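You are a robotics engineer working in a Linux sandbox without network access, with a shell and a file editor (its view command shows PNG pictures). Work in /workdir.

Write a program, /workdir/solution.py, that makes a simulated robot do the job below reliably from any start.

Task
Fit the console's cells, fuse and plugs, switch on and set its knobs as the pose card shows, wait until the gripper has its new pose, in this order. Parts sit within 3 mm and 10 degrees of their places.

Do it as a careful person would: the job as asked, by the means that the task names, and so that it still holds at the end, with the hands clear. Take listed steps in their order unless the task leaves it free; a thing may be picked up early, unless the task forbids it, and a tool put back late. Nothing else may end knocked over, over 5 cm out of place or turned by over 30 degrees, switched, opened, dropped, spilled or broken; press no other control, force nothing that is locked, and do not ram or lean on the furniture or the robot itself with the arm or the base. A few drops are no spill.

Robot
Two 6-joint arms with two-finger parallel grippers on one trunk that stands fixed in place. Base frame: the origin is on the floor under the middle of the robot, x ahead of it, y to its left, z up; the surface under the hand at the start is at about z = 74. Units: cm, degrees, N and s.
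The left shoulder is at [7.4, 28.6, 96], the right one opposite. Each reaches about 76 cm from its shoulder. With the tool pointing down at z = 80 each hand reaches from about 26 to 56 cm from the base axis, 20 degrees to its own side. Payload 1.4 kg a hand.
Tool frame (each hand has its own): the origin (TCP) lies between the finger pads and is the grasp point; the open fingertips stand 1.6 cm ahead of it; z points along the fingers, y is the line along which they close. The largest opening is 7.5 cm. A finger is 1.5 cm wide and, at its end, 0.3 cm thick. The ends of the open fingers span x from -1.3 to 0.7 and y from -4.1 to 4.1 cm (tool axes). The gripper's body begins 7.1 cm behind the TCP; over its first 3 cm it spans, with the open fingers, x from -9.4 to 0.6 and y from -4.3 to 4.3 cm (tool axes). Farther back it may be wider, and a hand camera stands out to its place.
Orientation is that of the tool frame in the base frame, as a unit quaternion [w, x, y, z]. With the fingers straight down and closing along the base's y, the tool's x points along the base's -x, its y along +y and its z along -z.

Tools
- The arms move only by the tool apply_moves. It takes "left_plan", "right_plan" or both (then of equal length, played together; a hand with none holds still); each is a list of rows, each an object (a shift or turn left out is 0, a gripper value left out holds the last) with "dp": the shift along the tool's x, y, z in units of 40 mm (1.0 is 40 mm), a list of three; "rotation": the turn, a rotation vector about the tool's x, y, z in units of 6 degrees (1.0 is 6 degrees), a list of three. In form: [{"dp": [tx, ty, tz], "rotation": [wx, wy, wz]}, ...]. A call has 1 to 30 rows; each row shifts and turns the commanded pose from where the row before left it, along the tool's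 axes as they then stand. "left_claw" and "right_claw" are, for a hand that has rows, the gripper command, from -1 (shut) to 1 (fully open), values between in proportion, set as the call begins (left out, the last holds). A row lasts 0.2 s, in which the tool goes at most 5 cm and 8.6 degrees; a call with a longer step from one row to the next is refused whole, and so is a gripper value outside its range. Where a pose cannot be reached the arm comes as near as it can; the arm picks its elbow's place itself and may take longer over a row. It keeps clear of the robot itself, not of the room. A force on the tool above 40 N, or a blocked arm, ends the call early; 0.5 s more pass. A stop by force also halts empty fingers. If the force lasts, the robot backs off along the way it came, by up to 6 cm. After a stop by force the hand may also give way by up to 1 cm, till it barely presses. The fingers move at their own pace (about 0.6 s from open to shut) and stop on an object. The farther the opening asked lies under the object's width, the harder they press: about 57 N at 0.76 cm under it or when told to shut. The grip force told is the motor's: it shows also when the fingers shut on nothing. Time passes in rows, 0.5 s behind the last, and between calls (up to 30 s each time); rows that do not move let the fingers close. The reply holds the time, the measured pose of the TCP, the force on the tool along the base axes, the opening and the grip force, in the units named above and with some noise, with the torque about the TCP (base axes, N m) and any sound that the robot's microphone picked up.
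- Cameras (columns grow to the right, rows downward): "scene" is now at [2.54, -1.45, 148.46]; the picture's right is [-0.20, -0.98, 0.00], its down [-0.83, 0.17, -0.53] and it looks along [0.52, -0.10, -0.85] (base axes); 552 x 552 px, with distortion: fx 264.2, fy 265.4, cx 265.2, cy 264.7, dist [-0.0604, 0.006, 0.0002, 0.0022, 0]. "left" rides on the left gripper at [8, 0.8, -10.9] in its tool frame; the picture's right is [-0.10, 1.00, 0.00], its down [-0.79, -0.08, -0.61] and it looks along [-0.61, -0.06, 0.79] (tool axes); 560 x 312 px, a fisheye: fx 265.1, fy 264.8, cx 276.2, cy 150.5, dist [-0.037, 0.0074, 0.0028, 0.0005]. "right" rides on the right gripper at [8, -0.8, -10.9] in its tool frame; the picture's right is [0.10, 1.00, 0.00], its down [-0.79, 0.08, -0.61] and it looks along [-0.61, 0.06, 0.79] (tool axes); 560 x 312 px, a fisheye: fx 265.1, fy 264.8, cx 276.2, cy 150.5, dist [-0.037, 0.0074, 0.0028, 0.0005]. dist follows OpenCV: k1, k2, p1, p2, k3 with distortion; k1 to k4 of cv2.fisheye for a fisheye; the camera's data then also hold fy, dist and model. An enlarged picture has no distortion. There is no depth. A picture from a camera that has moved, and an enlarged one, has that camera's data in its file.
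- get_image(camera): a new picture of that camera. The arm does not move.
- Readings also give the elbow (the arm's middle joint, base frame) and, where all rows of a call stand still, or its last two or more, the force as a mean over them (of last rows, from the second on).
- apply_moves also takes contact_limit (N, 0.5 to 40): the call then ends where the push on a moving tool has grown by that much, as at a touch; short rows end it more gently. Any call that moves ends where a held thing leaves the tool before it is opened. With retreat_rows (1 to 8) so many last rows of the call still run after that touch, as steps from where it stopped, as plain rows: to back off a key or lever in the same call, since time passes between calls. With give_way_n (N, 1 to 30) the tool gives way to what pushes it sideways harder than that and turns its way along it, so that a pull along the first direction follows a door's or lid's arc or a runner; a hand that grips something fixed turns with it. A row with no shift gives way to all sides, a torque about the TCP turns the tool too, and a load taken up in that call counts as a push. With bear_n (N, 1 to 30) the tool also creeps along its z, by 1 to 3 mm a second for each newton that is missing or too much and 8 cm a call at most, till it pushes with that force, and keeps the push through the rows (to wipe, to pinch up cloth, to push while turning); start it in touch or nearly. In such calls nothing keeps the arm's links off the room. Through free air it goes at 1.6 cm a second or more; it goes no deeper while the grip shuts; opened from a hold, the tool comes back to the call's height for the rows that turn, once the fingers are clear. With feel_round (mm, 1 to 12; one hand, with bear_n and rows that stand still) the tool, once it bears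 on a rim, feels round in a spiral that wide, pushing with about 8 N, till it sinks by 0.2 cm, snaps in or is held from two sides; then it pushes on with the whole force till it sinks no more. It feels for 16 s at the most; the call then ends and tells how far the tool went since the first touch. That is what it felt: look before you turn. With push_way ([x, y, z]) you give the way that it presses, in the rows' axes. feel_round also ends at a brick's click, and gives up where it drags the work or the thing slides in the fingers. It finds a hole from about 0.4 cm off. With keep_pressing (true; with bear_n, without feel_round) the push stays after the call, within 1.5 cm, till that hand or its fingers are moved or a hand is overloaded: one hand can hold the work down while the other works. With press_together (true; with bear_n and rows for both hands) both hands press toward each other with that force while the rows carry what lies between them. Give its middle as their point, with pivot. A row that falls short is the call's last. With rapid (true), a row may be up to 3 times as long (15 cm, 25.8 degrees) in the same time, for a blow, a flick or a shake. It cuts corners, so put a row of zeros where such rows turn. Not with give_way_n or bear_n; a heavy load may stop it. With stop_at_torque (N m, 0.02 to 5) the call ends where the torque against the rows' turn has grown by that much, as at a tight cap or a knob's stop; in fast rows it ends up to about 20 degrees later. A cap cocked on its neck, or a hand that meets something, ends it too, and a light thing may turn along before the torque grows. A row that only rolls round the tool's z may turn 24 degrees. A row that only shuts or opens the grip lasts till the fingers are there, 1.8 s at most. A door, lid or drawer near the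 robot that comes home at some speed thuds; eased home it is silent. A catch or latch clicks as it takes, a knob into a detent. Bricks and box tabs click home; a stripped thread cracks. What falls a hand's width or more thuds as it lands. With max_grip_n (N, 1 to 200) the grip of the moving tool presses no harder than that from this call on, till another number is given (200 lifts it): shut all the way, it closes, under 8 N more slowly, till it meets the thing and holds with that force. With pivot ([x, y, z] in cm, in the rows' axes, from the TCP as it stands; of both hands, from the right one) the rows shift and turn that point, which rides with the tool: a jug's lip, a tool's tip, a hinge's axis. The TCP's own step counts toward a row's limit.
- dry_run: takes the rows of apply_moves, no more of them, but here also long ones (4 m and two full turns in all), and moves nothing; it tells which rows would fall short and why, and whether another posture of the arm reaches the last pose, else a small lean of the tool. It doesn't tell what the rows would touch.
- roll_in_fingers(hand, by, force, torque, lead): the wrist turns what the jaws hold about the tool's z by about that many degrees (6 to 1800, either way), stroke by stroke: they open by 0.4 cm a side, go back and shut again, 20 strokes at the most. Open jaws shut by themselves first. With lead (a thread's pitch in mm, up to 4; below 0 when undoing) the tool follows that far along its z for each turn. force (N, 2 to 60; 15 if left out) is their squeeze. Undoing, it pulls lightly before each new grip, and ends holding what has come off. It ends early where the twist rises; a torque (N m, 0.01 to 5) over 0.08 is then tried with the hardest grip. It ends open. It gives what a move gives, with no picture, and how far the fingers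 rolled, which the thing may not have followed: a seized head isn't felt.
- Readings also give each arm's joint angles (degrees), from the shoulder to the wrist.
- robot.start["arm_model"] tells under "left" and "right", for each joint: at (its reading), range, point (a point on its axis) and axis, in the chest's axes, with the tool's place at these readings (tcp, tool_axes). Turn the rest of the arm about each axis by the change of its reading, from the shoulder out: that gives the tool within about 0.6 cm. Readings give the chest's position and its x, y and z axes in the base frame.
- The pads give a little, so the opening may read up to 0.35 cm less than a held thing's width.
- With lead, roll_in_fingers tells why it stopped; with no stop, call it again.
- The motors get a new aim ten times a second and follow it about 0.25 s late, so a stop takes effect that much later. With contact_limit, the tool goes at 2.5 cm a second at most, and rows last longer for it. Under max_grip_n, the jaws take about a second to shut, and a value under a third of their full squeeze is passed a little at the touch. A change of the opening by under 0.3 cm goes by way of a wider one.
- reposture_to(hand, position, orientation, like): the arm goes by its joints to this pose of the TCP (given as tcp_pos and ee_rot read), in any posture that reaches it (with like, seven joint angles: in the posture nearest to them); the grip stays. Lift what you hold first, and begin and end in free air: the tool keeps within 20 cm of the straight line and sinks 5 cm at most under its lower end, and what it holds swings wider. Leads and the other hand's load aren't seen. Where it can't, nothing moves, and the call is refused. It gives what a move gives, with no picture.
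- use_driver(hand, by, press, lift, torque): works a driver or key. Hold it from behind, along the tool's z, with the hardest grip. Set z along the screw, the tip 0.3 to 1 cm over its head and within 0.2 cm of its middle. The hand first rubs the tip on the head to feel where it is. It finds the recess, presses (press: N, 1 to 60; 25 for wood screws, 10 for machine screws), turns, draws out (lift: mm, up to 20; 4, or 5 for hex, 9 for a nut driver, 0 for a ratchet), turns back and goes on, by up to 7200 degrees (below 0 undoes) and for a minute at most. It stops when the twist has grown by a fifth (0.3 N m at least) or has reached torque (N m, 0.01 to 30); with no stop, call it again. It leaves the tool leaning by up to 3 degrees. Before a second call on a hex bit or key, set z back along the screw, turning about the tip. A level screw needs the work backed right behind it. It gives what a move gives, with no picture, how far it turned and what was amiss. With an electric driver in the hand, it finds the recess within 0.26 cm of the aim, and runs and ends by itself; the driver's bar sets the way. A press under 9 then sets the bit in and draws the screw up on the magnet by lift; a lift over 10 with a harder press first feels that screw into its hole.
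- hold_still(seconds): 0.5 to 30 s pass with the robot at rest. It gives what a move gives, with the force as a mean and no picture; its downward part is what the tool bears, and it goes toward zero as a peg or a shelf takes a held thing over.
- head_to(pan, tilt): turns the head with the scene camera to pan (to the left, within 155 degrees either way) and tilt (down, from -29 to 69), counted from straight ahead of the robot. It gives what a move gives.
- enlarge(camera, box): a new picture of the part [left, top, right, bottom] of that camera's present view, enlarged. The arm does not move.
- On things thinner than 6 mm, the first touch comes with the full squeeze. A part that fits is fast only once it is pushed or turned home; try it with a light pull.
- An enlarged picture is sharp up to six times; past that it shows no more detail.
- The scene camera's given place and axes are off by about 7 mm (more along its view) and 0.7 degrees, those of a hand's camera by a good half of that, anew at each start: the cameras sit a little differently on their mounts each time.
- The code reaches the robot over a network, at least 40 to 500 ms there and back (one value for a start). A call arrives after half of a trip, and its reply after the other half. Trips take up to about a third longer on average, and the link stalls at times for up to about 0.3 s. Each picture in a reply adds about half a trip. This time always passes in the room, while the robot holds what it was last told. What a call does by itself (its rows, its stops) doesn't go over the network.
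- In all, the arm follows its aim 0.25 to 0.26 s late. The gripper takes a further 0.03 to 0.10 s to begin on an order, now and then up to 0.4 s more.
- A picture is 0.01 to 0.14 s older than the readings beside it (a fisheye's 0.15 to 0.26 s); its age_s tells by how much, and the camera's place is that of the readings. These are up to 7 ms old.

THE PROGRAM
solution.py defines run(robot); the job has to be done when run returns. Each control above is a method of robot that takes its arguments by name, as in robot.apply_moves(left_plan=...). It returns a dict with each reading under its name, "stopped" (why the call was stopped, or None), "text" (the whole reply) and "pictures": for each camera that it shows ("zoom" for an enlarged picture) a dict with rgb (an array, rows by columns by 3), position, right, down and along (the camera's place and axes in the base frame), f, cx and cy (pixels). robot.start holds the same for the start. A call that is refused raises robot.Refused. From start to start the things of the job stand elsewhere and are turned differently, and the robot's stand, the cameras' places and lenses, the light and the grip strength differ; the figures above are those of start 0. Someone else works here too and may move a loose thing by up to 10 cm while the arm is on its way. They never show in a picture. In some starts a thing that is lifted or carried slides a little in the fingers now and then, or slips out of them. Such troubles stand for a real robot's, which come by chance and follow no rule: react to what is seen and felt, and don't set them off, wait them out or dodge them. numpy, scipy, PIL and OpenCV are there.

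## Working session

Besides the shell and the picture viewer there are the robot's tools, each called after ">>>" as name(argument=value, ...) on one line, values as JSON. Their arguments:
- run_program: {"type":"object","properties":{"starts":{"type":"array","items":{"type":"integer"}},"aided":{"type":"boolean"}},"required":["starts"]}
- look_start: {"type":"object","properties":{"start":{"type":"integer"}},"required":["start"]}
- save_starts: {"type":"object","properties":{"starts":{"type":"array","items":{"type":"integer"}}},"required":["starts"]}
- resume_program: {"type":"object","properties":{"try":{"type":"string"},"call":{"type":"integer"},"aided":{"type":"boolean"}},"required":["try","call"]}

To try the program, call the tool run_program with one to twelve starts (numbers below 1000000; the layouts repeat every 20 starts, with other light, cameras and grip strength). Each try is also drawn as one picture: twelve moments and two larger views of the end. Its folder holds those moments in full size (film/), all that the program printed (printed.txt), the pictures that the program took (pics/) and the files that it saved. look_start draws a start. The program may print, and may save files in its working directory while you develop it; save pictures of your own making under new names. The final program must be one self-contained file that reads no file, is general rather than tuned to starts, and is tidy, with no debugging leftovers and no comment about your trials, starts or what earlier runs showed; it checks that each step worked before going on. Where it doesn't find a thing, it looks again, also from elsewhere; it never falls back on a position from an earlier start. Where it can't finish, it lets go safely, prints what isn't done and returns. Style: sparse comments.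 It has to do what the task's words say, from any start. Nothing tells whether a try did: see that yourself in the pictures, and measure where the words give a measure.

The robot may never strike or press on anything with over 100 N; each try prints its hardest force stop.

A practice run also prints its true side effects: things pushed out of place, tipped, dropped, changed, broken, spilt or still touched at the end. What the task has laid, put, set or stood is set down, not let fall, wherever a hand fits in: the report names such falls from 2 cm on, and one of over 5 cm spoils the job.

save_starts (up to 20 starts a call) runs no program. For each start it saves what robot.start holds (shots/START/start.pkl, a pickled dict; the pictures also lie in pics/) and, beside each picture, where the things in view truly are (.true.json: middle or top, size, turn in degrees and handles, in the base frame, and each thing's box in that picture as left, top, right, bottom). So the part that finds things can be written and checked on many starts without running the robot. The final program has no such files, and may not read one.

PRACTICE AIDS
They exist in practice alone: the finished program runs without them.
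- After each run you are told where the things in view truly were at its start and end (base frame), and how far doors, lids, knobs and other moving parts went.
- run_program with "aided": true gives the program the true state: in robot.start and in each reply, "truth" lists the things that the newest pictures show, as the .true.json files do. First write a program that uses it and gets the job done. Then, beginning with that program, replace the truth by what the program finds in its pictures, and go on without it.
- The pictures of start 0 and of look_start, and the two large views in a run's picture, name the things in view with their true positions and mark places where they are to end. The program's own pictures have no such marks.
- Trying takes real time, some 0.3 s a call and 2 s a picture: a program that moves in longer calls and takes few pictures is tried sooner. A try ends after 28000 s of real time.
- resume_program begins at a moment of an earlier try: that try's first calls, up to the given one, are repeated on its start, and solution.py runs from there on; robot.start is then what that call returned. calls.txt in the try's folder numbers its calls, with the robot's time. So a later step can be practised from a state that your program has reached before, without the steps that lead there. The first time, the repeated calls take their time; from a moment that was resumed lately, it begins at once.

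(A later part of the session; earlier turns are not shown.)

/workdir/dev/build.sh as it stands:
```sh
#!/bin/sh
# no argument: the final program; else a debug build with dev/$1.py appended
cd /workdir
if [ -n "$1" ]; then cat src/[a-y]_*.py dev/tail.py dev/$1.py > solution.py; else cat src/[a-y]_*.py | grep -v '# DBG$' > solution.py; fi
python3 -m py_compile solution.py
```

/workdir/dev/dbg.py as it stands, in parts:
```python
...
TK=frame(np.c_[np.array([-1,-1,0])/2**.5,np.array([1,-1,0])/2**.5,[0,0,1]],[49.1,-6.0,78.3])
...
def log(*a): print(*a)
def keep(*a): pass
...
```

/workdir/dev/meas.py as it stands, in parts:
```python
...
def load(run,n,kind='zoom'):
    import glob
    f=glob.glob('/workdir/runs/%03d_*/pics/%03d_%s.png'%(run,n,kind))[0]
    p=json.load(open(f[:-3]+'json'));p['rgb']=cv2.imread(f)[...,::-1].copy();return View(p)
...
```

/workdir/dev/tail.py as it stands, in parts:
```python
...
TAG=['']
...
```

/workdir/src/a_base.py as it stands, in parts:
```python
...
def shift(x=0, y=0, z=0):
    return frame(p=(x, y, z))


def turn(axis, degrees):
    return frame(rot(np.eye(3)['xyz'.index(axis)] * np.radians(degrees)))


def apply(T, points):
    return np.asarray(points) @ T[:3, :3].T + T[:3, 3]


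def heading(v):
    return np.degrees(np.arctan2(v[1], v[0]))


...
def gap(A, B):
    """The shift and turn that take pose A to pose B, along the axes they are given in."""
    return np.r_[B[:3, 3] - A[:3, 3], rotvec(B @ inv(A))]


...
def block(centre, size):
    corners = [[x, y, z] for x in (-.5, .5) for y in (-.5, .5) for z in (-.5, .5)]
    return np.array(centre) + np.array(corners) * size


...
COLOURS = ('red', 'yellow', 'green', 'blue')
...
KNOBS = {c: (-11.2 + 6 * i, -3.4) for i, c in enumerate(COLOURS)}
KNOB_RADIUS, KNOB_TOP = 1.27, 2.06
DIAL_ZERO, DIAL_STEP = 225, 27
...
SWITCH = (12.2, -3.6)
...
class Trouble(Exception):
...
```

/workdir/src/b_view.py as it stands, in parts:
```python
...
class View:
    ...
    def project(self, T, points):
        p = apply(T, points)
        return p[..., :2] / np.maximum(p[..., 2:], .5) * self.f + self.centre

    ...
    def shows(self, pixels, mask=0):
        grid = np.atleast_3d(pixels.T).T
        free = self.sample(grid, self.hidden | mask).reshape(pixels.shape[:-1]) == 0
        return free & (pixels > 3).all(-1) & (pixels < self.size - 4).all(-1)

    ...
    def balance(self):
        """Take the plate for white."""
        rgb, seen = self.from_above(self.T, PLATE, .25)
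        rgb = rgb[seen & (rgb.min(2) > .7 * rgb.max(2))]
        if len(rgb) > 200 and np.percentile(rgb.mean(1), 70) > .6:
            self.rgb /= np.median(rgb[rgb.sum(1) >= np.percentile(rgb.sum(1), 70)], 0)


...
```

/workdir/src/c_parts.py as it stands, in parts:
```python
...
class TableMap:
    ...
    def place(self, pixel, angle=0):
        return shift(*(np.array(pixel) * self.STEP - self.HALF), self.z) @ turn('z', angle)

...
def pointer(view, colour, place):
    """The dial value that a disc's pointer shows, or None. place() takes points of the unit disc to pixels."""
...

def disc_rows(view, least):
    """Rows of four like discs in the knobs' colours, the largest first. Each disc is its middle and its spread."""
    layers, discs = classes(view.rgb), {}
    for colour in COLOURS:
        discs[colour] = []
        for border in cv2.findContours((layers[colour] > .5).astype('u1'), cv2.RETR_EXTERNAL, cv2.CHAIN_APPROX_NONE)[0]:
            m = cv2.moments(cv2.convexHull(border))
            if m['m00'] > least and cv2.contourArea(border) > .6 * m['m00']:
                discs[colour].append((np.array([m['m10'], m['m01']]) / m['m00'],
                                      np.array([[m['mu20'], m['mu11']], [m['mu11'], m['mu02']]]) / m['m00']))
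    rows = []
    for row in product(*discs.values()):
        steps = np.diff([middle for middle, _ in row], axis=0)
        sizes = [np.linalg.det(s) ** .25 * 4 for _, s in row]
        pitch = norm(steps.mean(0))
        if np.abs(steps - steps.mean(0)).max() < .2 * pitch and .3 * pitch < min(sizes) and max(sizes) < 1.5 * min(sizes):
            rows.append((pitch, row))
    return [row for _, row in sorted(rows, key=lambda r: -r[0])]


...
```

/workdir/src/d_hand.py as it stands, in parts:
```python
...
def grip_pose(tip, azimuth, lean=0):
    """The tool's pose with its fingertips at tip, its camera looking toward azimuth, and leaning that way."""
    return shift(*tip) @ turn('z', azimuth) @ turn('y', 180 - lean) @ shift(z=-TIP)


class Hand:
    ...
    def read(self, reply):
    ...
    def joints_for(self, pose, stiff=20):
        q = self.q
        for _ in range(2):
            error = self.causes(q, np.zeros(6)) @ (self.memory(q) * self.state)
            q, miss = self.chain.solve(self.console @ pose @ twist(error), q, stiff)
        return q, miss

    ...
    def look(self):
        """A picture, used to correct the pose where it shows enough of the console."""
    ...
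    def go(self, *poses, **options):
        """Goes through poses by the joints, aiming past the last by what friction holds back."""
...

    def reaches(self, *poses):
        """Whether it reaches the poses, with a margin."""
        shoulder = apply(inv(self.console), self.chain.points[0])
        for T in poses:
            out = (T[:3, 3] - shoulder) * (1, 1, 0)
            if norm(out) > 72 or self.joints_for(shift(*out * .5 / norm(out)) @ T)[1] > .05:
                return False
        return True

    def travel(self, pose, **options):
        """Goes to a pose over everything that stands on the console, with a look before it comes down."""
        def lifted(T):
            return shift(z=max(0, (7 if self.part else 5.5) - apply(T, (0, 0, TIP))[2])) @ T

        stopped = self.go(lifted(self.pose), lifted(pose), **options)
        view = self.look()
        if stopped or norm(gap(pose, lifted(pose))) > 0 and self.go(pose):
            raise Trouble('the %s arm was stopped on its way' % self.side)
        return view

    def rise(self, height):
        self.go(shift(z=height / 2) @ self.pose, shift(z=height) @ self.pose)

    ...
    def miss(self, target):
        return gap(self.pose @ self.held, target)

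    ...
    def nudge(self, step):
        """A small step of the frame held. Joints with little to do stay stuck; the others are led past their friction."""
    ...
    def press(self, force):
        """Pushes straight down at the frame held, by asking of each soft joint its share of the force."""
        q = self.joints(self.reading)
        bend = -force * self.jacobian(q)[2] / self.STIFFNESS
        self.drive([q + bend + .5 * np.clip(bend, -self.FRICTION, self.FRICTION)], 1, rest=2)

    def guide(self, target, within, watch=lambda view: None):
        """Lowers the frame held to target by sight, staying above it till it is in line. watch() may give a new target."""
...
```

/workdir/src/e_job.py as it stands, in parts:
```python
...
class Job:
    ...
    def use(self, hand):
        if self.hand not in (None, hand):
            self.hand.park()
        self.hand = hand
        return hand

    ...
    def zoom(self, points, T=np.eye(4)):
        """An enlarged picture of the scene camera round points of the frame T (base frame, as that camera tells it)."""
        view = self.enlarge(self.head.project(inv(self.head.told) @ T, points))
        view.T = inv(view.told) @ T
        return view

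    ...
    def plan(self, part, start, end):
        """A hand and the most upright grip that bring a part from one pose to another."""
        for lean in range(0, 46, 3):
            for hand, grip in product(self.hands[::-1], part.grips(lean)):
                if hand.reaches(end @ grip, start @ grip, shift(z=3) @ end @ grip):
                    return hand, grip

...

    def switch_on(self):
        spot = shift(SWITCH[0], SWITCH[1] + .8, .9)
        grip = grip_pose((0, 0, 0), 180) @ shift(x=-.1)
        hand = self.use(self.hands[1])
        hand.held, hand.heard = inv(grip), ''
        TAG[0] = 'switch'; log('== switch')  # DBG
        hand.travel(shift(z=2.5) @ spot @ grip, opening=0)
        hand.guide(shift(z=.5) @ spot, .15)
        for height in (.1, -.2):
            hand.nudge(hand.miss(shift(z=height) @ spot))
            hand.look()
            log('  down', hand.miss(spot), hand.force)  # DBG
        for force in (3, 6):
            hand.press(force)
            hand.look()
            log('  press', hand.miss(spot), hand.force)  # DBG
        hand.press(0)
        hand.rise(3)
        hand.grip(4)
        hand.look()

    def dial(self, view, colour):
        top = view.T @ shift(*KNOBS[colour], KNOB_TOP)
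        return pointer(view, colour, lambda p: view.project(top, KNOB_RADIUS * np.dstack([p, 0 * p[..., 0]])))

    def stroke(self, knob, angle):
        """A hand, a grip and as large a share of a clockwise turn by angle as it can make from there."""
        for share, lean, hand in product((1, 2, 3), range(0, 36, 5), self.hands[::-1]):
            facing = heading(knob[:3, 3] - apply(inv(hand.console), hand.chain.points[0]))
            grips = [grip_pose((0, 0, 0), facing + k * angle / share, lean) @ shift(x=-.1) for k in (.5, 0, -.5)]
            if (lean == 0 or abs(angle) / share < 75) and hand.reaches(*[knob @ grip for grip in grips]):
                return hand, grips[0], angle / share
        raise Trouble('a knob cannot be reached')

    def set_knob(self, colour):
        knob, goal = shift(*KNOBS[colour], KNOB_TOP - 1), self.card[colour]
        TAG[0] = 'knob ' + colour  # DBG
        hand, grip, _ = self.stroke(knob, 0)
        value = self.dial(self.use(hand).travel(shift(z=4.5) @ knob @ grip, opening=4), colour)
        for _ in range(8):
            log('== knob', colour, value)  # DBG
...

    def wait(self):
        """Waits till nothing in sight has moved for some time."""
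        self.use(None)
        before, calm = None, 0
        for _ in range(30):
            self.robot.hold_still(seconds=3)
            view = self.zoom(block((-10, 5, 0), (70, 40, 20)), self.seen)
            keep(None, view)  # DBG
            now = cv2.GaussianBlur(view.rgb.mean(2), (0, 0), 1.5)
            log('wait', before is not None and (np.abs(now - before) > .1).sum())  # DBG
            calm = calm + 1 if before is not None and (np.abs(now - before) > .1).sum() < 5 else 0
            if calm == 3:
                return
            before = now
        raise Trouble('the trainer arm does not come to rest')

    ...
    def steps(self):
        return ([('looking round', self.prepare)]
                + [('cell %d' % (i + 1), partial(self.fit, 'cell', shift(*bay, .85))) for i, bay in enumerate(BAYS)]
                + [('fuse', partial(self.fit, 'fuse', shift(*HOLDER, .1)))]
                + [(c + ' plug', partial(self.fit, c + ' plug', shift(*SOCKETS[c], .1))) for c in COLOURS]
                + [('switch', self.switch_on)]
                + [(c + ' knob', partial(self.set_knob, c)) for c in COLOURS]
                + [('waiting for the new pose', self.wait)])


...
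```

```bash
cd /workdir && python3 - <<'E'
p='src/d_hand.py';s=open(p).read()
s=s.replace('''    def reaches(self, *poses):
        """Whether it reaches the poses, with a margin."""
''','''    def reaches(self, poses, margin=.5):
''').replace("shift(*out * .5 / norm(out))","shift(*out * margin / norm(out))")
s=s.replace("if stopped or norm(gap(pose, lifted(pose))) > 0 and self.go(pose):","if stopped or norm(gap(pose, lifted(pose))) > .01 and self.go(pose):")
open(p,'w').write(s)
p='src/e_job.py';s=open(p).read()
s=s.replace("hand.reaches(end @ grip, start @ grip, shift(z=3) @ end @ grip)","hand.reaches([end @ grip, start @ grip, shift(z=3) @ end @ grip])")
old=s[s.index("    def switch_on(self):"):s.index("    def wait(self):")]
new='''    def switch_on(self):
        """Presses the ON end of the rocker with the shut fingers, till it clicks or is felt to lie low."""
        spot = shift(SWITCH[0], SWITCH[1] + .8, .9)
        hand, grip, _ = self.stroke(spot, 0)
        self.use(hand).held, hand.heard = inv(grip), ''
        TAG[0] = 'switch'; log('== switch')  # DBG
        hand.travel(shift(z=2.5) @ spot @ grip, opening=0)
        hand.guide(shift(z=.5) @ spot, .15)
        for height in (.1, -.2):
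            hand.nudge(hand.miss(shift(z=height) @ spot))
            hand.look()
            log('  down', hand.miss(spot), hand.force)  # DBG
        for force in (3, 6, 9, 12):
            if 'click' in hand.heard or norm(hand.miss(spot)[:2]) > .5:
                break
            hand.press(force)
            hand.look()
            log('  press', hand.miss(spot), hand.force)  # DBG
        if 'click' not in hand.heard and not (hand.miss(spot)[2] > .2 and norm(hand.miss(spot)[:2]) < .5):
            raise Trouble('the switch has not gone over')
        hand.press(0)
        hand.rise(3)

    def stroke(self, place, angle):
        """A hand, a grip and as large a share of a clockwise turn by angle as it can make from there."""
        for share, lean, hand in product((1, 2, 3), range(0, 36, 3), self.hands[::-1]):
            facing = heading(place[:3, 3] - apply(inv(hand.console), hand.chain.points[0]))
            grips = [grip_pose((0, 0, 0), facing + k * angle / share, lean) @ shift(x=-.1) for k in (.5, 0, -.5)]
            if (lean == 0 or abs(angle) / share < 75) and hand.reaches([place @ grip for grip in grips], 1.3):
                return hand, grips[0], angle / share
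        raise Trouble('a control cannot be reached')

    def turn_knob(self, colour, angle):
        """One stroke toward that angle; gives the value that the dial then shows."""
        knob = shift(*KNOBS[colour], KNOB_TOP - 1)
        hand, grip, angle = self.stroke(knob, angle)
        TAG[0] = 'knob ' + colour; log('== knob', colour, hand.side, angle, 'lean', round(np.degrees(np.arccos(-grip[2, 2]))))  # DBG
        self.use(hand).held = inv(grip)
        hand.travel(shift(z=2.5) @ knob @ grip, opening=4)
        hand.guide(knob, .2)
        hand.grip(0, max_grip_n=25)
        if abs(hand.width - 2 * KNOB_RADIUS) > .3:
            raise Trouble('the %s knob was not gripped' % colour)
        start = hand.pose
        hand.go(*[knob @ turn('z', -a) @ inv(knob) @ start for a in np.linspace(0, angle, 2 + int(abs(angle) / 8))[1:]])
        log('  turned', hand.width, hand.force, hand.miss(knob) * (1, 1, 1, 57, 57, 57))  # DBG
        hand.press(0)
        hand.grip(4, max_grip_n=200)
        hand.rise(3)
        return dial(hand.look(), colour)

    def set_knobs(self):
        """Turns each knob that is off its mark, till one look shows all four right."""
        for _ in range(5):
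            self.use(None)
            view = self.zoom(block((-2, -2, 0), (28, 14, 0)), self.seen)
            view.balance()
            keep(None, view)  # DBG
            values = {colour: dial(view, colour) for colour in COLOURS}
            log('dials', values)  # DBG
            if all(value is not None and abs(value - self.card[c]) < .2 for c, value in values.items()):
                return
            for colour, value in values.items():
                if value is None:
                    value = self.turn_knob(colour, 0)
                for _ in range(5):
                    if value is not None and abs(value - self.card[colour]) > .13:
                        value = self.turn_knob(colour, (self.card[colour] - value) * DIAL_STEP)
                        log('  reads', value)  # DBG
        raise Trouble('the knobs do not all show the values on the card')

'''
s=s.replace(old,new)
s=s.replace('''                + [('switch', self.switch_on)]
                + [(c + ' knob', partial(self.set_knob, c)) for c in COLOURS]
                + [('waiting for the new pose', self.wait)])''','''                + [('switch', self.switch_on), ('knobs', self.set_knobs), ('waiting for the new pose', self.wait)])''')
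open(p,'w').write(s)
p='src/c_parts.py';s=open(p).read()
s=s.replace('''def disc_rows(view''','''def dial(view, colour):
    top = view.T @ shift(*KNOBS[colour], KNOB_TOP)
    return pointer(view, colour, lambda p: view.project(top, KNOB_RADIUS * np.dstack([p, 0 * p[..., 0]])))


def disc_rows(view''');open(p,'w').write(s)
E
cat > /tmp/a.py <<'E'
exec(open('/workdir/dev/dbg.py').read())
st=pickle.load(open(glob.glob('/workdir/shots/*/start.pkl')[0],'rb'))
class R: start=st
j=Job(R)
for h in j.hands: h.console=TK
def sh(w): print(w[0].side,round(heading(w[1][:,2]) if w[1][2,2]>-.9999 else heading(-w[1][:,0])),round(np.degrees(np.arccos(-w[1][2,2]))),w[2:],np.degrees(w[0].joints_for(P@w[1])[0]))
t=time.time()
P=shift(SWITCH[0], SWITCH[1] + .8, .9);sh(j.stroke(P,0))
for c,a in zip(COLOURS,(108,135,81,135)):
    P=shift(*KNOBS[c],1.06);sh(j.stroke(P,a));print(time.time()-t)
E
python3 /tmp/a.py; dev/build.sh full
```

```text
right 163 0 (0.0,) [28.13 39.75 91.07 49.19 90.   -0.  ]
left 134 21 (54.0,) [28.97 62.86 47.86 50.58 99.73 26.54]
0.614342212677002
right -157 18 (67.5,) [ 33.33  62.97  47.09  54.97  79.9  -33.24]
1.0253150463104248
right -172 3 (40.5,) [ 34.17  63.48  46.21  67.48  89.03 -18.85]
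1.18888521194458
right -126 0 (135.0,) [ 36.5   44.69  81.9   53.42  90.   -62.06]
1.2119860649108887
```

>>> run_program(starts=[10,11,12,13])

```text
start 10: the program ran to its end; ended at 584 s after 358 calls; force stops 0; side effects: none; picture: runs/017_start10/film.png
truly, at the start (base frame, cm): console cell middle [39.3, -26.6, 76.0], turned -135.0 degrees; console cell middle [36.1, -23.4, 76.0], turned 45.0 degrees; console cell middle [32.9, -20.2, 76.0], turned -135.0 degrees; console cell middle [29.8, -17.0, 76.0], turned -135.0 degrees; console fuse middle [60.1, 10.6, 75.9], turned -135.0 degrees; red servo plug middle [53.1, -17.3, 76.4], turned -135.0 degrees; yellow servo plug middle [47.2, -23.3, 76.4], turned -135.0 degrees; green servo plug middle [56.1, -14.4, 76.4], turned -135.0 degrees; blue servo plug middle [50.1, -20.3, 76.4], turned -135.0 degrees; trainer arm middle [77.9, 5.5, 77.9], turned 45.0 degrees; console switch middle [38.0, -12.1, 78.7], turned to -12.0 degrees (shut -12.0, open 12.0); claw dial middle [41.9, -8.4, 79.4], turned to 54.0 degrees (shut 0.0, open 270.0); roll dial middle [46.2, -4.2, 79.4], turned to 135.0 degrees (shut 0.0, open 270.0); lift dial middle [50.4, 0.1, 79.4], turned to 0.0 degrees (shut 0.0, open 270.0); blue wiping cloth middle [34.4, -46.8, 75.4], its own corners [[35.5, -63.6, 74.1], [49.1, -50.3, 74.1], [32.1, -31.7, 74.1], [20.5, -42.4, 74.1]], 45% lying open; servo console middle [49.1, -6.0, 77.3], turned -135.0 degrees
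truly, at the end (base frame, cm): console cell middle [45.2, -17.5, 79.2], turned -135.0 degrees; console cell middle [42.9, -15.2, 79.2], turned -135.0 degrees; console cell middle [47.7, -10.4, 79.2], turned -134.0 degrees; console cell middle [50.0, -12.7, 79.2], turned -135.0 degrees; console fuse middle [57.8, 10.9, 75.1], turned -134.0 degrees; red servo plug middle [53.1, -17.3, 76.4], turned -135.0 degrees; yellow servo plug middle [47.2, -23.3, 76.4], turned -135.0 degrees; green servo plug middle [56.1, -14.4, 76.4], turned -135.0 degrees; blue servo plug middle [50.1, -20.3, 76.4], turned -135.0 degrees; trainer arm middle [77.9, 5.5, 77.9], turned 45.0 degrees; blue wiping cloth middle [34.4, -46.8, 75.4], its own corners [[35.5, -63.6, 74.1], [49.1, -50.3, 74.1], [32.1, -31.7, 74.1], [20.5, -42.4, 74.1]], 45% lying open; console switch middle [38.0, -12.1, 78.7], turned to -12.0 degrees (shut -12.0, open 12.0); claw dial middle [41.9, -8.4, 79.4], turned to 54.0 degrees (shut 0.0, open 270.0); pan dial middle [54.6, 4.4, 79.4], turned to 268.9 degrees (shut 0.0, open 270.0); lift dial middle [50.4, 0.2, 79.4], turned to 0.0 degrees (shut 0.0, open 270.0); roll dial middle [46.2, -4.1, 79.4], turned to 135.0 degrees (shut 0.0, open 270.0)
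truly, parts that move: console switch turns from -12 (shut) to 12 (open) degrees: -12 at the start, -12 to -12 on the way, -12 at the end; claw dial turns from 0 (shut) to 270 (open) degrees: 54 at the start, 54 to 54 on the way, 54 at the end; roll dial turns from 0 (shut) to 270 (open) degrees: 135 at the start, 135 to 135 on the way, 135 at the end; lift dial turns from 0 (shut) to 270 (open) degrees: 0 at the start, 0 to 0 on the way, 0 at the end; pan dial turns from 0 (shut) to 270 (open) degrees: 54 at the start, 54 to 270 on the way, 268.9 at the end; trainer turntable turns from -68 (shut) to 68 (open) degrees: 40.5 at the start, 40.5 to 40.5 on the way, 40.5 at the end
.06 -1.06 -1.12 -0.25]
  guide [-0.47  1.1  -0.44] [-0.42 -0.02  0.14] (68, 1.0)
    nudge [  0.06   8.99 -19.18  10.57   0.     0.  ] err [ 0.27 -4.91 10.41 -5.22 -0.03  0.06] F [ 0.07 -1.49  0.8 ]
    odd [-0.03  4.41 -9.4   4.71  0.    0.  ]
    recheck fuse 96 104 96 106 [ 0.03  0.06 -0.05 -0.91 -0.84  0.01]
  guide [-0.36  0.83 -0.96] [-0.19  0.2   0.16] (77, 1.0)
    nudge [  0.    11.12 -21.76  10.73   0.     0.  ] err [ 0.03 -9.45 19.55 -9.6   0.03  0.02] F [-1.9   2.34  0.4 ]
    odd [ 0.   -2.13  4.16 -2.52  0.    0.  ]
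    recheck fuse 82 104 93 102 [ 0.04  0.47 -0.19 14.36 -0.99  0.19]
  guide [-0.63  1.26  0.17] [0.66 0.2  0.17] (52, 0.98)
    nudge [  0.    17.89 -39.16  20.59   0.     0.  ] err [ -0.11 -28.66  62.28 -31.18  -0.1   -0.15] F [-0.21  1.77  0.3 ]
    odd [ 0.   -2.07  0.65 -1.02  0.    0.  ]
    odd [ 0.    0.75 -2.51  1.64  0.    0.  ]
red plug [ 5.19 10.82 -3.3 ] 0.2 0.94
yellow plug [13.6  10.82 -3.3 ] 1.3 0.89
green plug [ 0.99 10.84 -3.31] 0.2 0.97
blue plug [ 9.39 10.82 -3.31] 1.0 1.0
Trying again: no fuse is in sight
red plug [ 5.19 10.88 -3.3 ] 4.3 0.96
yellow plug [13.6  10.87 -3.3 ] 1.0 0.96
green plug [ 0.98 10.9  -3.3 ] 2.6 0.91
blue plug [ 9.37 10.89 -3.3 ] 3.0 0.96
fuse [-17.59  -5.98  -3.35] 48.8 0.72
== take fuse left lean 27
    odd [0.13 1.36 0.   0.   0.32 0.19]
    recheck fuse 11 100 44 98 [ -0.1   -0.52  -0.01   0.03   0.18 -43.68]
Trying again: the fuse is not where it was
red plug [ 5.19 10.82 -3.3 ] 0.1 0.97
yellow plug [13.59 10.81 -3.3 ] 0.6 0.92
green plug [ 0.98 10.84 -3.31] 0.4 0.97
blue plug [ 9.39 10.82 -3.31] 1.2 0.97
Trying again: no fuse is in sight
red plug [ 5.19 10.87 -3.3 ] 4.8 0.96
yellow plug [13.59 10.86 -3.3 ] 1.7 0.96
green plug [ 0.98 10.9  -3.3 ] 46.8 0.91
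blue plug [ 9.38 10.9  -3.3 ] 2.1 0.96
fuse [-17.18  -6.    -3.35] 9.4 0.61
== take fuse left lean 27
    recheck fuse 0 99 52 98 [-0.85 -0.01 -0.48  0.13  0.05 -8.51]
Trying again: the fuse is not where it was
red plug [ 5.19 10.82 -3.3 ] 0.3 0.97
yellow plug [13.59 10.81 -3.3 ] 0.9 0.89
green plug [ 0.98 10.84 -3.31] 0.1 0.97
blue plug [ 9.39 10.82 -3.31] 1.0 1.0
Trying again: no fuse is in sight
red plug [ 5.19 10.88 -3.3 ] 4.2 0.96
yellow plug [13.59 10.87 -3.3 ] 1.0 0.96
green plug [ 0.98 10.9  -3.3 ] 46.9 0.96
blue plug [ 9.38 10.89 -3.3 ] 2.7 0.96
fuse [-17.51  -6.03  -3.35] 42.1 0.72
Stopped: the fuse could not be fitted. Not done: fuse, red plug, yellow plug, green plug, blue plug, switch, knobs, waiting for the new pose.

start 11: the program ran to its end; ended at 670 s after 623 calls; force stops 0; side effects: none; picture: runs/017_start11/film.png
truly, at the start (base frame, cm): console cell middle [39.3, -26.6, 76.0], turned -135.0 degrees; console cell middle [36.1, -23.4, 76.0], turned 45.0 degrees; console cell middle [32.9, -20.2, 76.0], turned -135.0 degrees; console cell middle [29.8, -17.0, 76.0], turned -135.0 degrees; console fuse middle [60.1, 10.6, 75.9], turned -135.0 degrees; red servo plug middle [53.1, -17.3, 76.4], turned -135.0 degrees; yellow servo plug middle [47.2, -23.3, 76.4], turned -135.0 degrees; green servo plug middle [56.1, -14.4, 76.4], turned -135.0 degrees; blue servo plug middle [50.1, -20.3, 76.4], turned -135.0 degrees; trainer arm middle [77.9, 5.5, 77.9], turned 45.0 degrees; console switch middle [38.0, -12.1, 78.7], turned to -12.0 degrees (shut -12.0, open 12.0); claw dial middle [41.9, -8.4, 79.4], turned to 54.0 degrees (shut 0.0, open 270.0); roll dial middle [46.2, -4.2, 79.4], turned to 135.0 degrees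 (shut 0.0, open 270.0); lift dial middle [50.4, 0.1, 79.4], turned to 0.0 degrees (shut 0.0, open 270.0); servo console middle [49.1, -6.0, 77.3], turned -135.0 degrees; blue wiping cloth middle [34.4, -46.8, 75.4], its own corners [[35.5, -63.6, 74.1], [49.1, -50.3, 74.1], [32.1, -31.7, 74.1], [20.5, -42.4, 74.1]], 45% lying open
truly, at the end (base frame, cm): console cell middle [45.2, -17.6, 79.2], turned -135.0 degrees; console cell middle [42.9, -15.3, 79.3], turned -135.0 degrees; console cell middle [47.7, -10.5, 79.2], turned -135.0 degrees; console cell middle [50.0, -12.8, 79.2], turned -136.0 degrees; console fuse middle [58.0, 1.9, 79.3], turned -135.0 degrees; red servo plug middle [61.0, -0.6, 79.8], turned -135.0 degrees; yellow servo plug middle [58.6, -3.0, 79.8], turned -136.0 degrees; green servo plug middle [56.2, -5.4, 79.8], turned -135.0 degrees; blue servo plug middle [53.8, -7.9, 79.8], turned -135.0 degrees; trainer arm middle [77.9, 5.5, 77.9], turned 45.0 degrees; blue wiping cloth middle [34.4, -46.8, 75.4], its own corners [[35.5, -63.6, 74.1], [49.1, -50.3, 74.1], [32.1, -31.7, 74.1], [20.5, -42.4, 74.1]], 45% lying open; console switch middle [38.0, -12.1, 78.7], turned to 12.0 degrees (shut -12.0, open 12.0); claw dial middle [41.9, -8.4, 79.4], turned to 188.5 degrees (shut 0.0, open 270.0); pan dial middle [54.7, 4.3, 79.4], turned to 160.4 degrees (shut 0.0, open 270.0); lift dial middle [50.4, 0.1, 79.4], turned to 134.9 degrees (shut 0.0, open 270.0); roll dial middle [46.2, -4.2, 79.4], turned to 215.0 degrees (shut 0.0, open 270.0)
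truly, parts that move: console switch turns from -12 (shut) to 12 (open) degrees: -12 at the start, -12 to 12 on the way, 12 at the end; claw dial turns from 0 (shut) to 270 (open) degrees: 54 at the start, 53.6 to 188.6 on the way, 188.5 at the end; roll dial turns from 0 (shut) to 270 (open) degrees: 135 at the start, 135 to 215 on the way, 215 at the end; lift dial turns from 0 (shut) to 270 (open) degrees: 0 at the start, 0 to 139.4 on the way, 134.9 at the end; pan dial turns from 0 (shut) to 270 (open) degrees: 54 at the start, 54 to 160.4 on the way, 160.4 at the end
7] [-0.22 -0.04 -0.27] (155, 0.96)
    nudge [-0.11 -0.    1.13 -1.56  0.    0.  ] err [ 0.11 -0.21 -0.18  0.23 -0.04  0.  ] F [-3.18 -0.04 -0.3 ]
  guide [ 0.06  0.07 -0.68] [-0.31 -0.55 -0.27] (152, 0.96)
    nudge [-0.09  1.13 -0.56  0.    0.    0.  ] err [-0.05 -0.31  0.45 -0.23  0.05 -0.09] F [ 3.74 -0.67  0.5 ]
  guide [-0.04 -0.05 -0.06] [-0.28 -0.19 -0.23] (144, 0.97)
  turned 2.53 [-2.26  0.3   1.5 ] [ 0.09  0.03 -0.02 -0.26 -0.76 39.36]
  reads 6.542099707953174
== knob green right 39.363307885264305 lean 3
  guide [-0.27 -0.14 -1.96] [-0.12  0.71 -0.01] (172, 0.92)
    nudge [ 0.23  0.    2.6  -3.15  0.    0.  ] err [-0.05 -0.53  0.79 -0.38  0.09  0.03] F [0.01 0.85 0.1 ]
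  guide [-0.09 -0.12 -0.93] [-0.31 -0.04 -0.08] (162, 0.94)
    nudge [ 0.16 -0.    1.24 -1.45  0.    0.  ] err [-0.06 -0.03 -0.84  0.49 -0.04 -0.05] F [-0.77  0.78  0.1 ]
  guide [ 0.19 -0.09 -0.77] [-0.42 -0.65 -0.2 ] (157, 0.95)
    nudge [ 0.06 -0.    1.09 -0.7   0.    0.  ] err [-0.01 -0.07  1.06 -0.57  0.01  0.1 ] F [-1.76  1.08  0.2 ]
    odd [ 0.01  0.   -1.06  0.57  0.    0.  ]
  guide [-0.27  0.03  0.11] [-0.28  0.16 -0.21] (135, 0.98)
    nudge [ 0.    0.   -0.38 -0.18  0.    0.  ] err [-0.    0.05 -0.76  0.11  0.04  0.1 ] F [ 1.06  0.2  -0.6 ]
  guide [ 0.27 -0.06 -0.3 ] [-0.48 -0.91 -0.19] (150, 0.96)
    nudge [ 0.    0.    0.69 -0.13  0.    0.  ] err [-0.01  0.04  0.02 -0.4  -0.04 -0.16] F [0.36 0.35 0.  ]
  guide [ 0.16 -0.04  0.03] [-0.44 -0.75 -0.24] (145, 0.97)
  turned 2.53 [-3.45  1.66  0.3 ] [ 0.06  0.09  0.12 -0.38 -0.49 38.37]
  reads 7.981025658988777
== knob blue right 134.58647507258337 lean 0
  guide [-0.   -0.09 -2.86] [-0.44 -0.22  0.  ] (144, 1.0)
    nudge [-0.05  1.5   1.44 -2.64 -0.38  0.  ] err [-0.07 -0.19  0.11 -0.05  0.19  0.04] F [-0.99 -0.42 -0.3 ]
  guide [-0.05 -0.09 -1.25] [-0.22 -0.06 -0.04] (126, 1.0)
    nudge [ 0.13  0.    1.75 -2.39  0.    0.  ] err [0.29 0.05 0.03 0.19 0.03 0.  ] F [-0.42  0.85 -1.  ]
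  guide [-0.16 -0.04 -0.45] [-0.23 -0.37 -0.12] (124, 1.0)
    nudge [ 0.08 -0.    1.01 -1.69  0.    0.  ] err [ 0.01  0.04  0.01  0.07 -0.13 -0.07] F [-2.06 -0.62  0.9 ]
  guide [-0.07  0.05  0.02] [-0.23 -0.93 -0.27] (121, 1.0)
  turned 2.58 [-0.91  1.35  0.8 ] [  0.12  -0.07   0.03  -1.66  -0.58 133.5 ]
  reads 6.991579293890781
dials {'red': np.float64(5.9478235152627015), 'yellow': np.float64(5.016054724983281), 'green': np.float64(7.975306580423255), 'blue': np.float64(6.994835375589277)}
wait False
wait 0
wait 0
wait 0
Done.

start 12: the program ran to its end; ended at 480 s after 428 calls; force stops 0; side effects: none; picture: runs/017_start12/film.png
truly, at the start (base frame, cm): console cell middle [39.3, -26.6, 76.0], turned -135.0 degrees; console cell middle [36.1, -23.4, 76.0], turned 45.0 degrees; console cell middle [32.9, -20.2, 76.0], turned -135.0 degrees; console cell middle [29.8, -17.0, 76.0], turned -135.0 degrees; console fuse middle [60.1, 10.6, 75.9], turned -135.0 degrees; red servo plug middle [53.1, -17.3, 76.4], turned -135.0 degrees; yellow servo plug middle [47.2, -23.3, 76.4], turned -135.0 degrees; green servo plug middle [56.1, -14.4, 76.4], turned -135.0 degrees; blue servo plug middle [50.1, -20.3, 76.4], turned -135.0 degrees; trainer arm middle [77.9, 5.5, 77.9], turned 45.0 degrees; console switch middle [38.0, -12.1, 78.7], turned to -12.0 degrees (shut -12.0, open 12.0); claw dial middle [41.9, -8.4, 79.4], turned to 54.0 degrees (shut 0.0, open 270.0); roll dial middle [46.2, -4.2, 79.4], turned to 135.0 degrees (shut 0.0, open 270.0); lift dial middle [50.4, 0.1, 79.4], turned to 0.0 degrees (shut 0.0, open 270.0); servo console middle [49.1, -6.0, 77.3], turned -135.0 degrees; pan dial middle [54.7, 4.3, 79.4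], turned to 54.0 degrees (shut 0.0, open 270.0)
truly, at the end (base frame, cm): console cell middle [47.7, -10.5, 79.2], turned -135.0 degrees; console cell middle [45.2, -17.6, 79.2], turned -135.0 degrees; console cell middle [50.0, -12.8, 79.2], turned -135.0 degrees; console cell middle [42.8, -15.3, 79.2], turned -135.0 degrees; console fuse middle [58.0, 1.9, 79.3], turned -135.0 degrees; red servo plug middle [61.0, -0.7, 79.8], turned -135.0 degrees; yellow servo plug middle [58.6, -3.1, 79.8], turned -135.0 degrees; green servo plug middle [56.2, -14.6, 76.5], turned -135.0 degrees; blue servo plug middle [50.1, -20.3, 76.4], turned -135.0 degrees; trainer arm middle [77.9, 5.5, 77.9], turned 45.0 degrees; blue wiping cloth middle [34.4, -46.8, 75.4], its own corners [[35.5, -63.6, 74.1], [49.1, -50.3, 74.1], [32.1, -31.7, 74.1], [20.5, -42.4, 74.1]], 45% lying open; console switch middle [38.0, -12.1, 78.7], turned to -12.0 degrees (shut -12.0, open 12.0); claw dial middle [41.9, -8.4, 79.4], turned to 54.0 degrees (shut 0.0, open 270.0); pan dial middle [54.7, 4.3, 79.4], turned to 54.0 degrees (shut 0.0, open 270.0); lift dial middle [50.4, 0.1, 79.4], turned to 0.0 degrees (shut 0.0, open 270.0); roll dial middle [46.2, -4.2, 79.4], turned to 135.0 degrees (shut 0.0, open 270.0)
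truly, parts that move: console switch turns from -12 (shut) to 12 (open) degrees: -12 at the start, -12 to -12 on the way, -12 at the end; claw dial turns from 0 (shut) to 270 (open) degrees: 54 at the start, 54 to 54 on the way, 54 at the end; roll dial turns from 0 (shut) to 270 (open) degrees: 135 at the start, 135 to 135 on the way, 135 at the end; lift dial turns from 0 (shut) to 270 (open) degrees: 0 at the start, 0 to 0 on the way, 0 at the end; pan dial turns from 0 (shut) to 270 (open) degrees: 54 at the start, 54 to 54 on the way, 54 at the end
 -1.78]
  guide [-0.27 -0.2  -1.53] [-1.9  -0.14 -1.69] None
    nudge [-0.21  2.13 -1.93  0.47 -0.96  1.98] err [ 0.04 -0.21  0.02  0.01 -0.07 -0.02] F [-0.    0.42  1.5 ]
    recheck green plug 67 115 66 114 [-0.16 -0.02 -0.09 -0.32 -0.02 -1.74]
  guide [ 0.18 -0.05 -0.83] [-0.26 -0.34  0.04] None
    nudge [-0.05  0.    1.15 -1.07  0.    0.  ] err [ 0.01  0.06 -0.24  0.34  0.03  0.08] F [-0.21  0.35  1.6 ]
    recheck green plug 63 114 64 114 [-0.13 -0.02 -0.05  0.3   0.04 -1.83]
  guide [-0.1   0.06 -0.41] [-0.05  0.03  0.17] None
    nudge [ 0.    0.    1.08 -1.6   0.    0.  ] err [ 0.11  0.06 -0.65  0.88 -0.02 -0.12] F [-0.57  1.41  1.4 ]
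    odd [ 0.    0.    0.65 -0.88  0.    0.  ]
    recheck green plug 35 116 44 112 [-0.41 -0.07 -0.18 -1.26 -0.04 -3.51]
Trying again: the green plug is not where it was
green plug [ 1.05 11.02 -3.3 ] -2.9 0.95
blue plug [ 9.38 10.88 -3.3 ] 1.1 0.91
== take green plug right lean 21
    odd [ 0.    0.21 -1.08  0.22  0.    0.  ]
    recheck green plug 25 109 91 107 [-0.19  0.1  -0.28 -1.18 -0.05 -0.34]
  guide [ 0.09 -0.24 -3.25] [-1.52 -0.99 -0.25] None
    nudge [-0.19  2.73 -0.82 -0.32 -0.95  0.  ] err [-0.25 -0.12 -0.69 -0.47 -0.05  0.  ] F [-1.35  0.77  0.3 ]
    recheck green plug 0 114 91 113 [-0.21 -0.22  0.06 -1.88 -0.19  1.3 ]
  guide [ 0.32 -0.43 -1.73] [-2.49 -1.11  0.93] None
    nudge [-0.49  2.18 -2.12  2.22 -2.07 -0.68] err [ 0.05 -0.02 -0.1  -0.31  0.08 -0.25] F [ 1.98 -0.42  0.7 ]
    recheck green plug 22 115 72 115 [-0.05 -0.1  -0.17 -1.16 -0.03 -1.9 ]
  guide [ 0.25 -0.25 -1.04] [-1.55 -0.74 -1.88] None
    nudge [-0.09  0.    1.44 -1.28  0.    2.23] err [ 0.02  0.1   0.59 -0.61 -0.19  0.45] F [-1.91  1.48  0.2 ]
    recheck green plug 23 115 50 112 [-0.34  0.03 -0.2  -1.54 -0.03 -4.68]
Trying again: the green plug is not where it was
green plug [ 1.04 11.29 -3.3 ] -1.5 0.83
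blue plug [ 9.4  10.83 -3.31] 0.3 0.97
== take green plug right lean 21
    recheck green plug 25 107 70 107 [-0.02 -0.06 -0.25 -0.75  0.02 -7.65]
  guide [-0.13 -0.11 -2.92] [-0.75  0.13 -7.46] None
    nudge [ 0.39  0.    4.42 -6.2   2.3   7.74] err [ 0.13  0.09 -0.06  0.12 -0.04  0.37] F [-0.99  0.99 -0.3 ]
    recheck green plug 10 113 37 112 [-0.18 -0.23  0.01 -0.11  0.01 -3.49]
Trying again: the green plug is not where it was
green plug [ 1.12 11.12 -3.3 ] 82.8 0.91
blue plug [ 9.39 10.88 -3.3 ] 1.0 1.0
Stopped: the green plug could not be fitted. Not done: green plug, blue plug, switch, knobs, waiting for the new pose.

start 13: the program ran to its end; ended at 620 s after 586 calls; force stops 0; side effects: none; picture: runs/017_start13/film.png
truly, at the start (base frame, cm): console cell middle [39.3, -26.6, 76.0], turned -135.0 degrees; console cell middle [36.1, -23.4, 76.0], turned 45.0 degrees; console cell middle [32.9, -20.2, 76.0], turned -135.0 degrees; console cell middle [29.8, -17.0, 76.0], turned -135.0 degrees; console fuse middle [60.1, 10.6, 75.9], turned -135.0 degrees; red servo plug middle [53.1, -17.3, 76.4], turned -135.0 degrees; yellow servo plug middle [47.2, -23.3, 76.4], turned -135.0 degrees; green servo plug middle [56.1, -14.4, 76.4], turned -135.0 degrees; blue servo plug middle [50.1, -20.3, 76.4], turned -135.0 degrees; trainer arm middle [77.9, 5.5, 77.9], turned 45.0 degrees; claw dial middle [41.9, -8.4, 79.4], turned to 54.0 degrees (shut 0.0, open 270.0); console switch middle [38.0, -12.1, 78.7], turned to -12.0 degrees (shut -12.0, open 12.0); roll dial middle [46.2, -4.2, 79.4], turned to 135.0 degrees (shut 0.0, open 270.0); lift dial middle [50.4, 0.1, 79.4], turned to 0.0 degrees (shut 0.0, open 270.0);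 servo console middle [49.1, -6.0, 77.3], turned -135.0 degrees; pan dial middle [54.7, 4.3, 79.4], turned to 54.0 degrees (shut 0.0, open 270.0)
truly, at the end (base frame, cm): console cell middle [45.2, -17.6, 79.2], turned -135.0 degrees; console cell middle [42.9, -15.3, 79.3], turned -135.0 degrees; console cell middle [47.7, -10.5, 79.2], turned -134.0 degrees; console cell middle [50.0, -12.8, 79.2], turned -135.0 degrees; console fuse middle [58.0, 1.8, 79.3], turned -135.0 degrees; red servo plug middle [61.0, -0.7, 79.8], turned -135.0 degrees; yellow servo plug middle [58.6, -3.1, 79.8], turned -136.0 degrees; green servo plug middle [56.2, -5.5, 79.8], turned -135.0 degrees; blue servo plug middle [53.8, -7.9, 79.8], turned -135.0 degrees; trainer arm middle [77.9, 5.5, 77.9], turned 45.0 degrees; blue wiping cloth middle [34.4, -46.8, 75.4], its own corners [[35.5, -63.6, 74.1], [49.1, -50.3, 74.1], [32.1, -31.7, 74.1], [20.5, -42.4, 74.1]], 45% lying open; console switch middle [38.0, -12.1, 78.7], turned to 12.0 degrees (shut -12.0, open 12.0); claw dial middle [41.9, -8.4, 79.4], turned to 187.2 degrees (shut 0.0, open 270.0); pan dial middle [54.7, 4.3, 79.4], turned to 161.4 degrees (shut 0.0, open 270.0); lift dial middle [50.4, 0.1, 79.4], turned to 135.2 degrees (shut 0.0, open 270.0); roll dial middle [46.2, -4.2, 79.4], turned to 215.4 degrees (shut 0.0, open 270.0)
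truly, parts that move: claw dial turns from 0 (shut) to 270 (open) degrees: 54 at the start, 53.3 to 187.2 on the way, 187.2 at the end; console switch turns from -12 (shut) to 12 (open) degrees: -12 at the start, -12 to 12 on the way, 12 at the end; roll dial turns from 0 (shut) to 270 (open) degrees: 135 at the start, 135 to 215.4 on the way, 215.4 at the end; lift dial turns from 0 (shut) to 270 (open) degrees: 0 at the start, 0 to 135.2 on the way, 135.2 at the end; pan dial turns from 0 (shut) to 270 (open) degrees: 54 at the start, 54 to 161.5 on the way, 161.4 at the end
] (166, 0.92)
    nudge [ 0.05 -0.    2.1  -1.57  0.    0.  ] err [ 0.31 -0.41  1.14 -0.8   0.06 -0.01] F [ 2.48 -0.2   0.4 ]
    odd [-0.07  0.   -1.14  0.8   0.    0.  ]
  guide [-0.03 -0.03 -0.49] [-0.38 -0.06  0.05] (160, 0.92)
    nudge [-0.08 -0.    1.08 -1.21 -0.33  0.  ] err [-0.26 -0.23  0.21 -0.01  0.    0.02] F [-1.56  0.13  0.8 ]
  guide [-0.05  0.05 -0.06] [-0.11 -0.18  0.08] (141, 0.93)
  turned 2.55 [-0.42  0.14  0.3 ] [-0.05  0.12  0.16 -0.26 -0.08 39.83]
  reads 6.505246072332227
== knob green right 40.35835604702987 lean 3
  guide [-0.21 -0.16 -2.41] [-0.1   0.32 -0.02] (185, 0.91)
    nudge [ 0.24 -0.    3.24 -3.59  0.    0.  ] err [-0.13 -0.41  0.91 -0.61  0.07  0.12] F [-1.77  1.34 -0.1 ]
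    odd [ 0.19  0.   -0.91  0.61  0.    0.  ]
  guide [-0.07 -0.15 -0.99] [-0.23 -0.15 -0.08] (168, 0.93)
    nudge [ 0.19  0.    1.34 -1.47  0.    0.  ] err [-0.03 -0.01 -0.38  0.41  0.02 -0.04] F [-2.54 -0.86  0.5 ]
  guide [-0.03 -0.03 -0.56] [-0.27 -0.28 -0.22] (157, 0.92)
    nudge [ 0.04 -0.    1.26 -1.38  0.    0.  ] err [-0.03  0.08 -0.99  1.03  0.    0.01] F [-0.36  0.35  0.  ]
    odd [ 0.03  0.    0.99 -1.03  0.    0.  ]
  guide [-0.05 -0.02 -0.35] [-0.27 -0.26 -0.22] (150, 0.93)
    nudge [ 0.   -0.    0.78 -0.93  0.    0.  ] err [-0.   -0.25  1.2  -0.91  0.02  0.1 ] F [-0.85  0.42  1.3 ]
    odd [ 0.    0.   -1.2   0.91  0.    0.  ]
  guide [-0.12  0.    0.35] [-0.3  -0.33 -0.21] (133, 0.96)
    nudge [ 0.    0.   -0.83  0.66  0.    0.  ] err [-0.1   0.42 -1.41  0.93  0.03  0.01] F [ 4.03  0.51 -0.5 ]
    odd [ 0.    0.    1.41 -0.93  0.    0.  ]
  guide [ 0.09 -0.03 -0.26] [-0.34 -0.61 -0.2 ] (148, 0.93)
  turned 2.52 [-0.29  1.55  0.8 ] [ 0.29 -0.05 -0.44 -0.64 -1.08 39.56]
  reads 7.976739238734378
== knob blue right 134.64114569072953 lean 0
  guide [ 0.12 -0.14 -2.62] [-0.47 -0.63 -0.09] (146, 1.0)
    nudge [ 0.    1.58  1.01 -1.88 -0.36  0.  ] err [ 0.19 -0.11  0.05 -0.18 -0.13 -0.07] F [ 0.78 -0.63  0.7 ]
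  guide [-0.08  0.06 -0.87] [ 0.14  0.12 -0.08] (128, 1.0)
    nudge [-0.06  0.    1.18 -1.79  0.    0.  ] err [-0.2  -0.08  0.66 -0.66 -0.03 -0.08] F [-1.84  0.13  0.7 ]
  guide [-0.13  0.06 -0.09] [ 0.12 -0.35 -0.08] (124, 0.98)
  turned 2.57 [0.28 1.13 0.7 ] [  0.08   0.09  -0.09  -0.79  -0.36 133.19]
  reads 6.945642293898579
dials {'red': np.float64(5.989892143929516), 'yellow': np.float64(5.016149503390973), 'green': np.float64(7.982460004706884), 'blue': np.float64(6.933816613032158)}
wait False
wait 0
wait 0
wait 0
Done.
```

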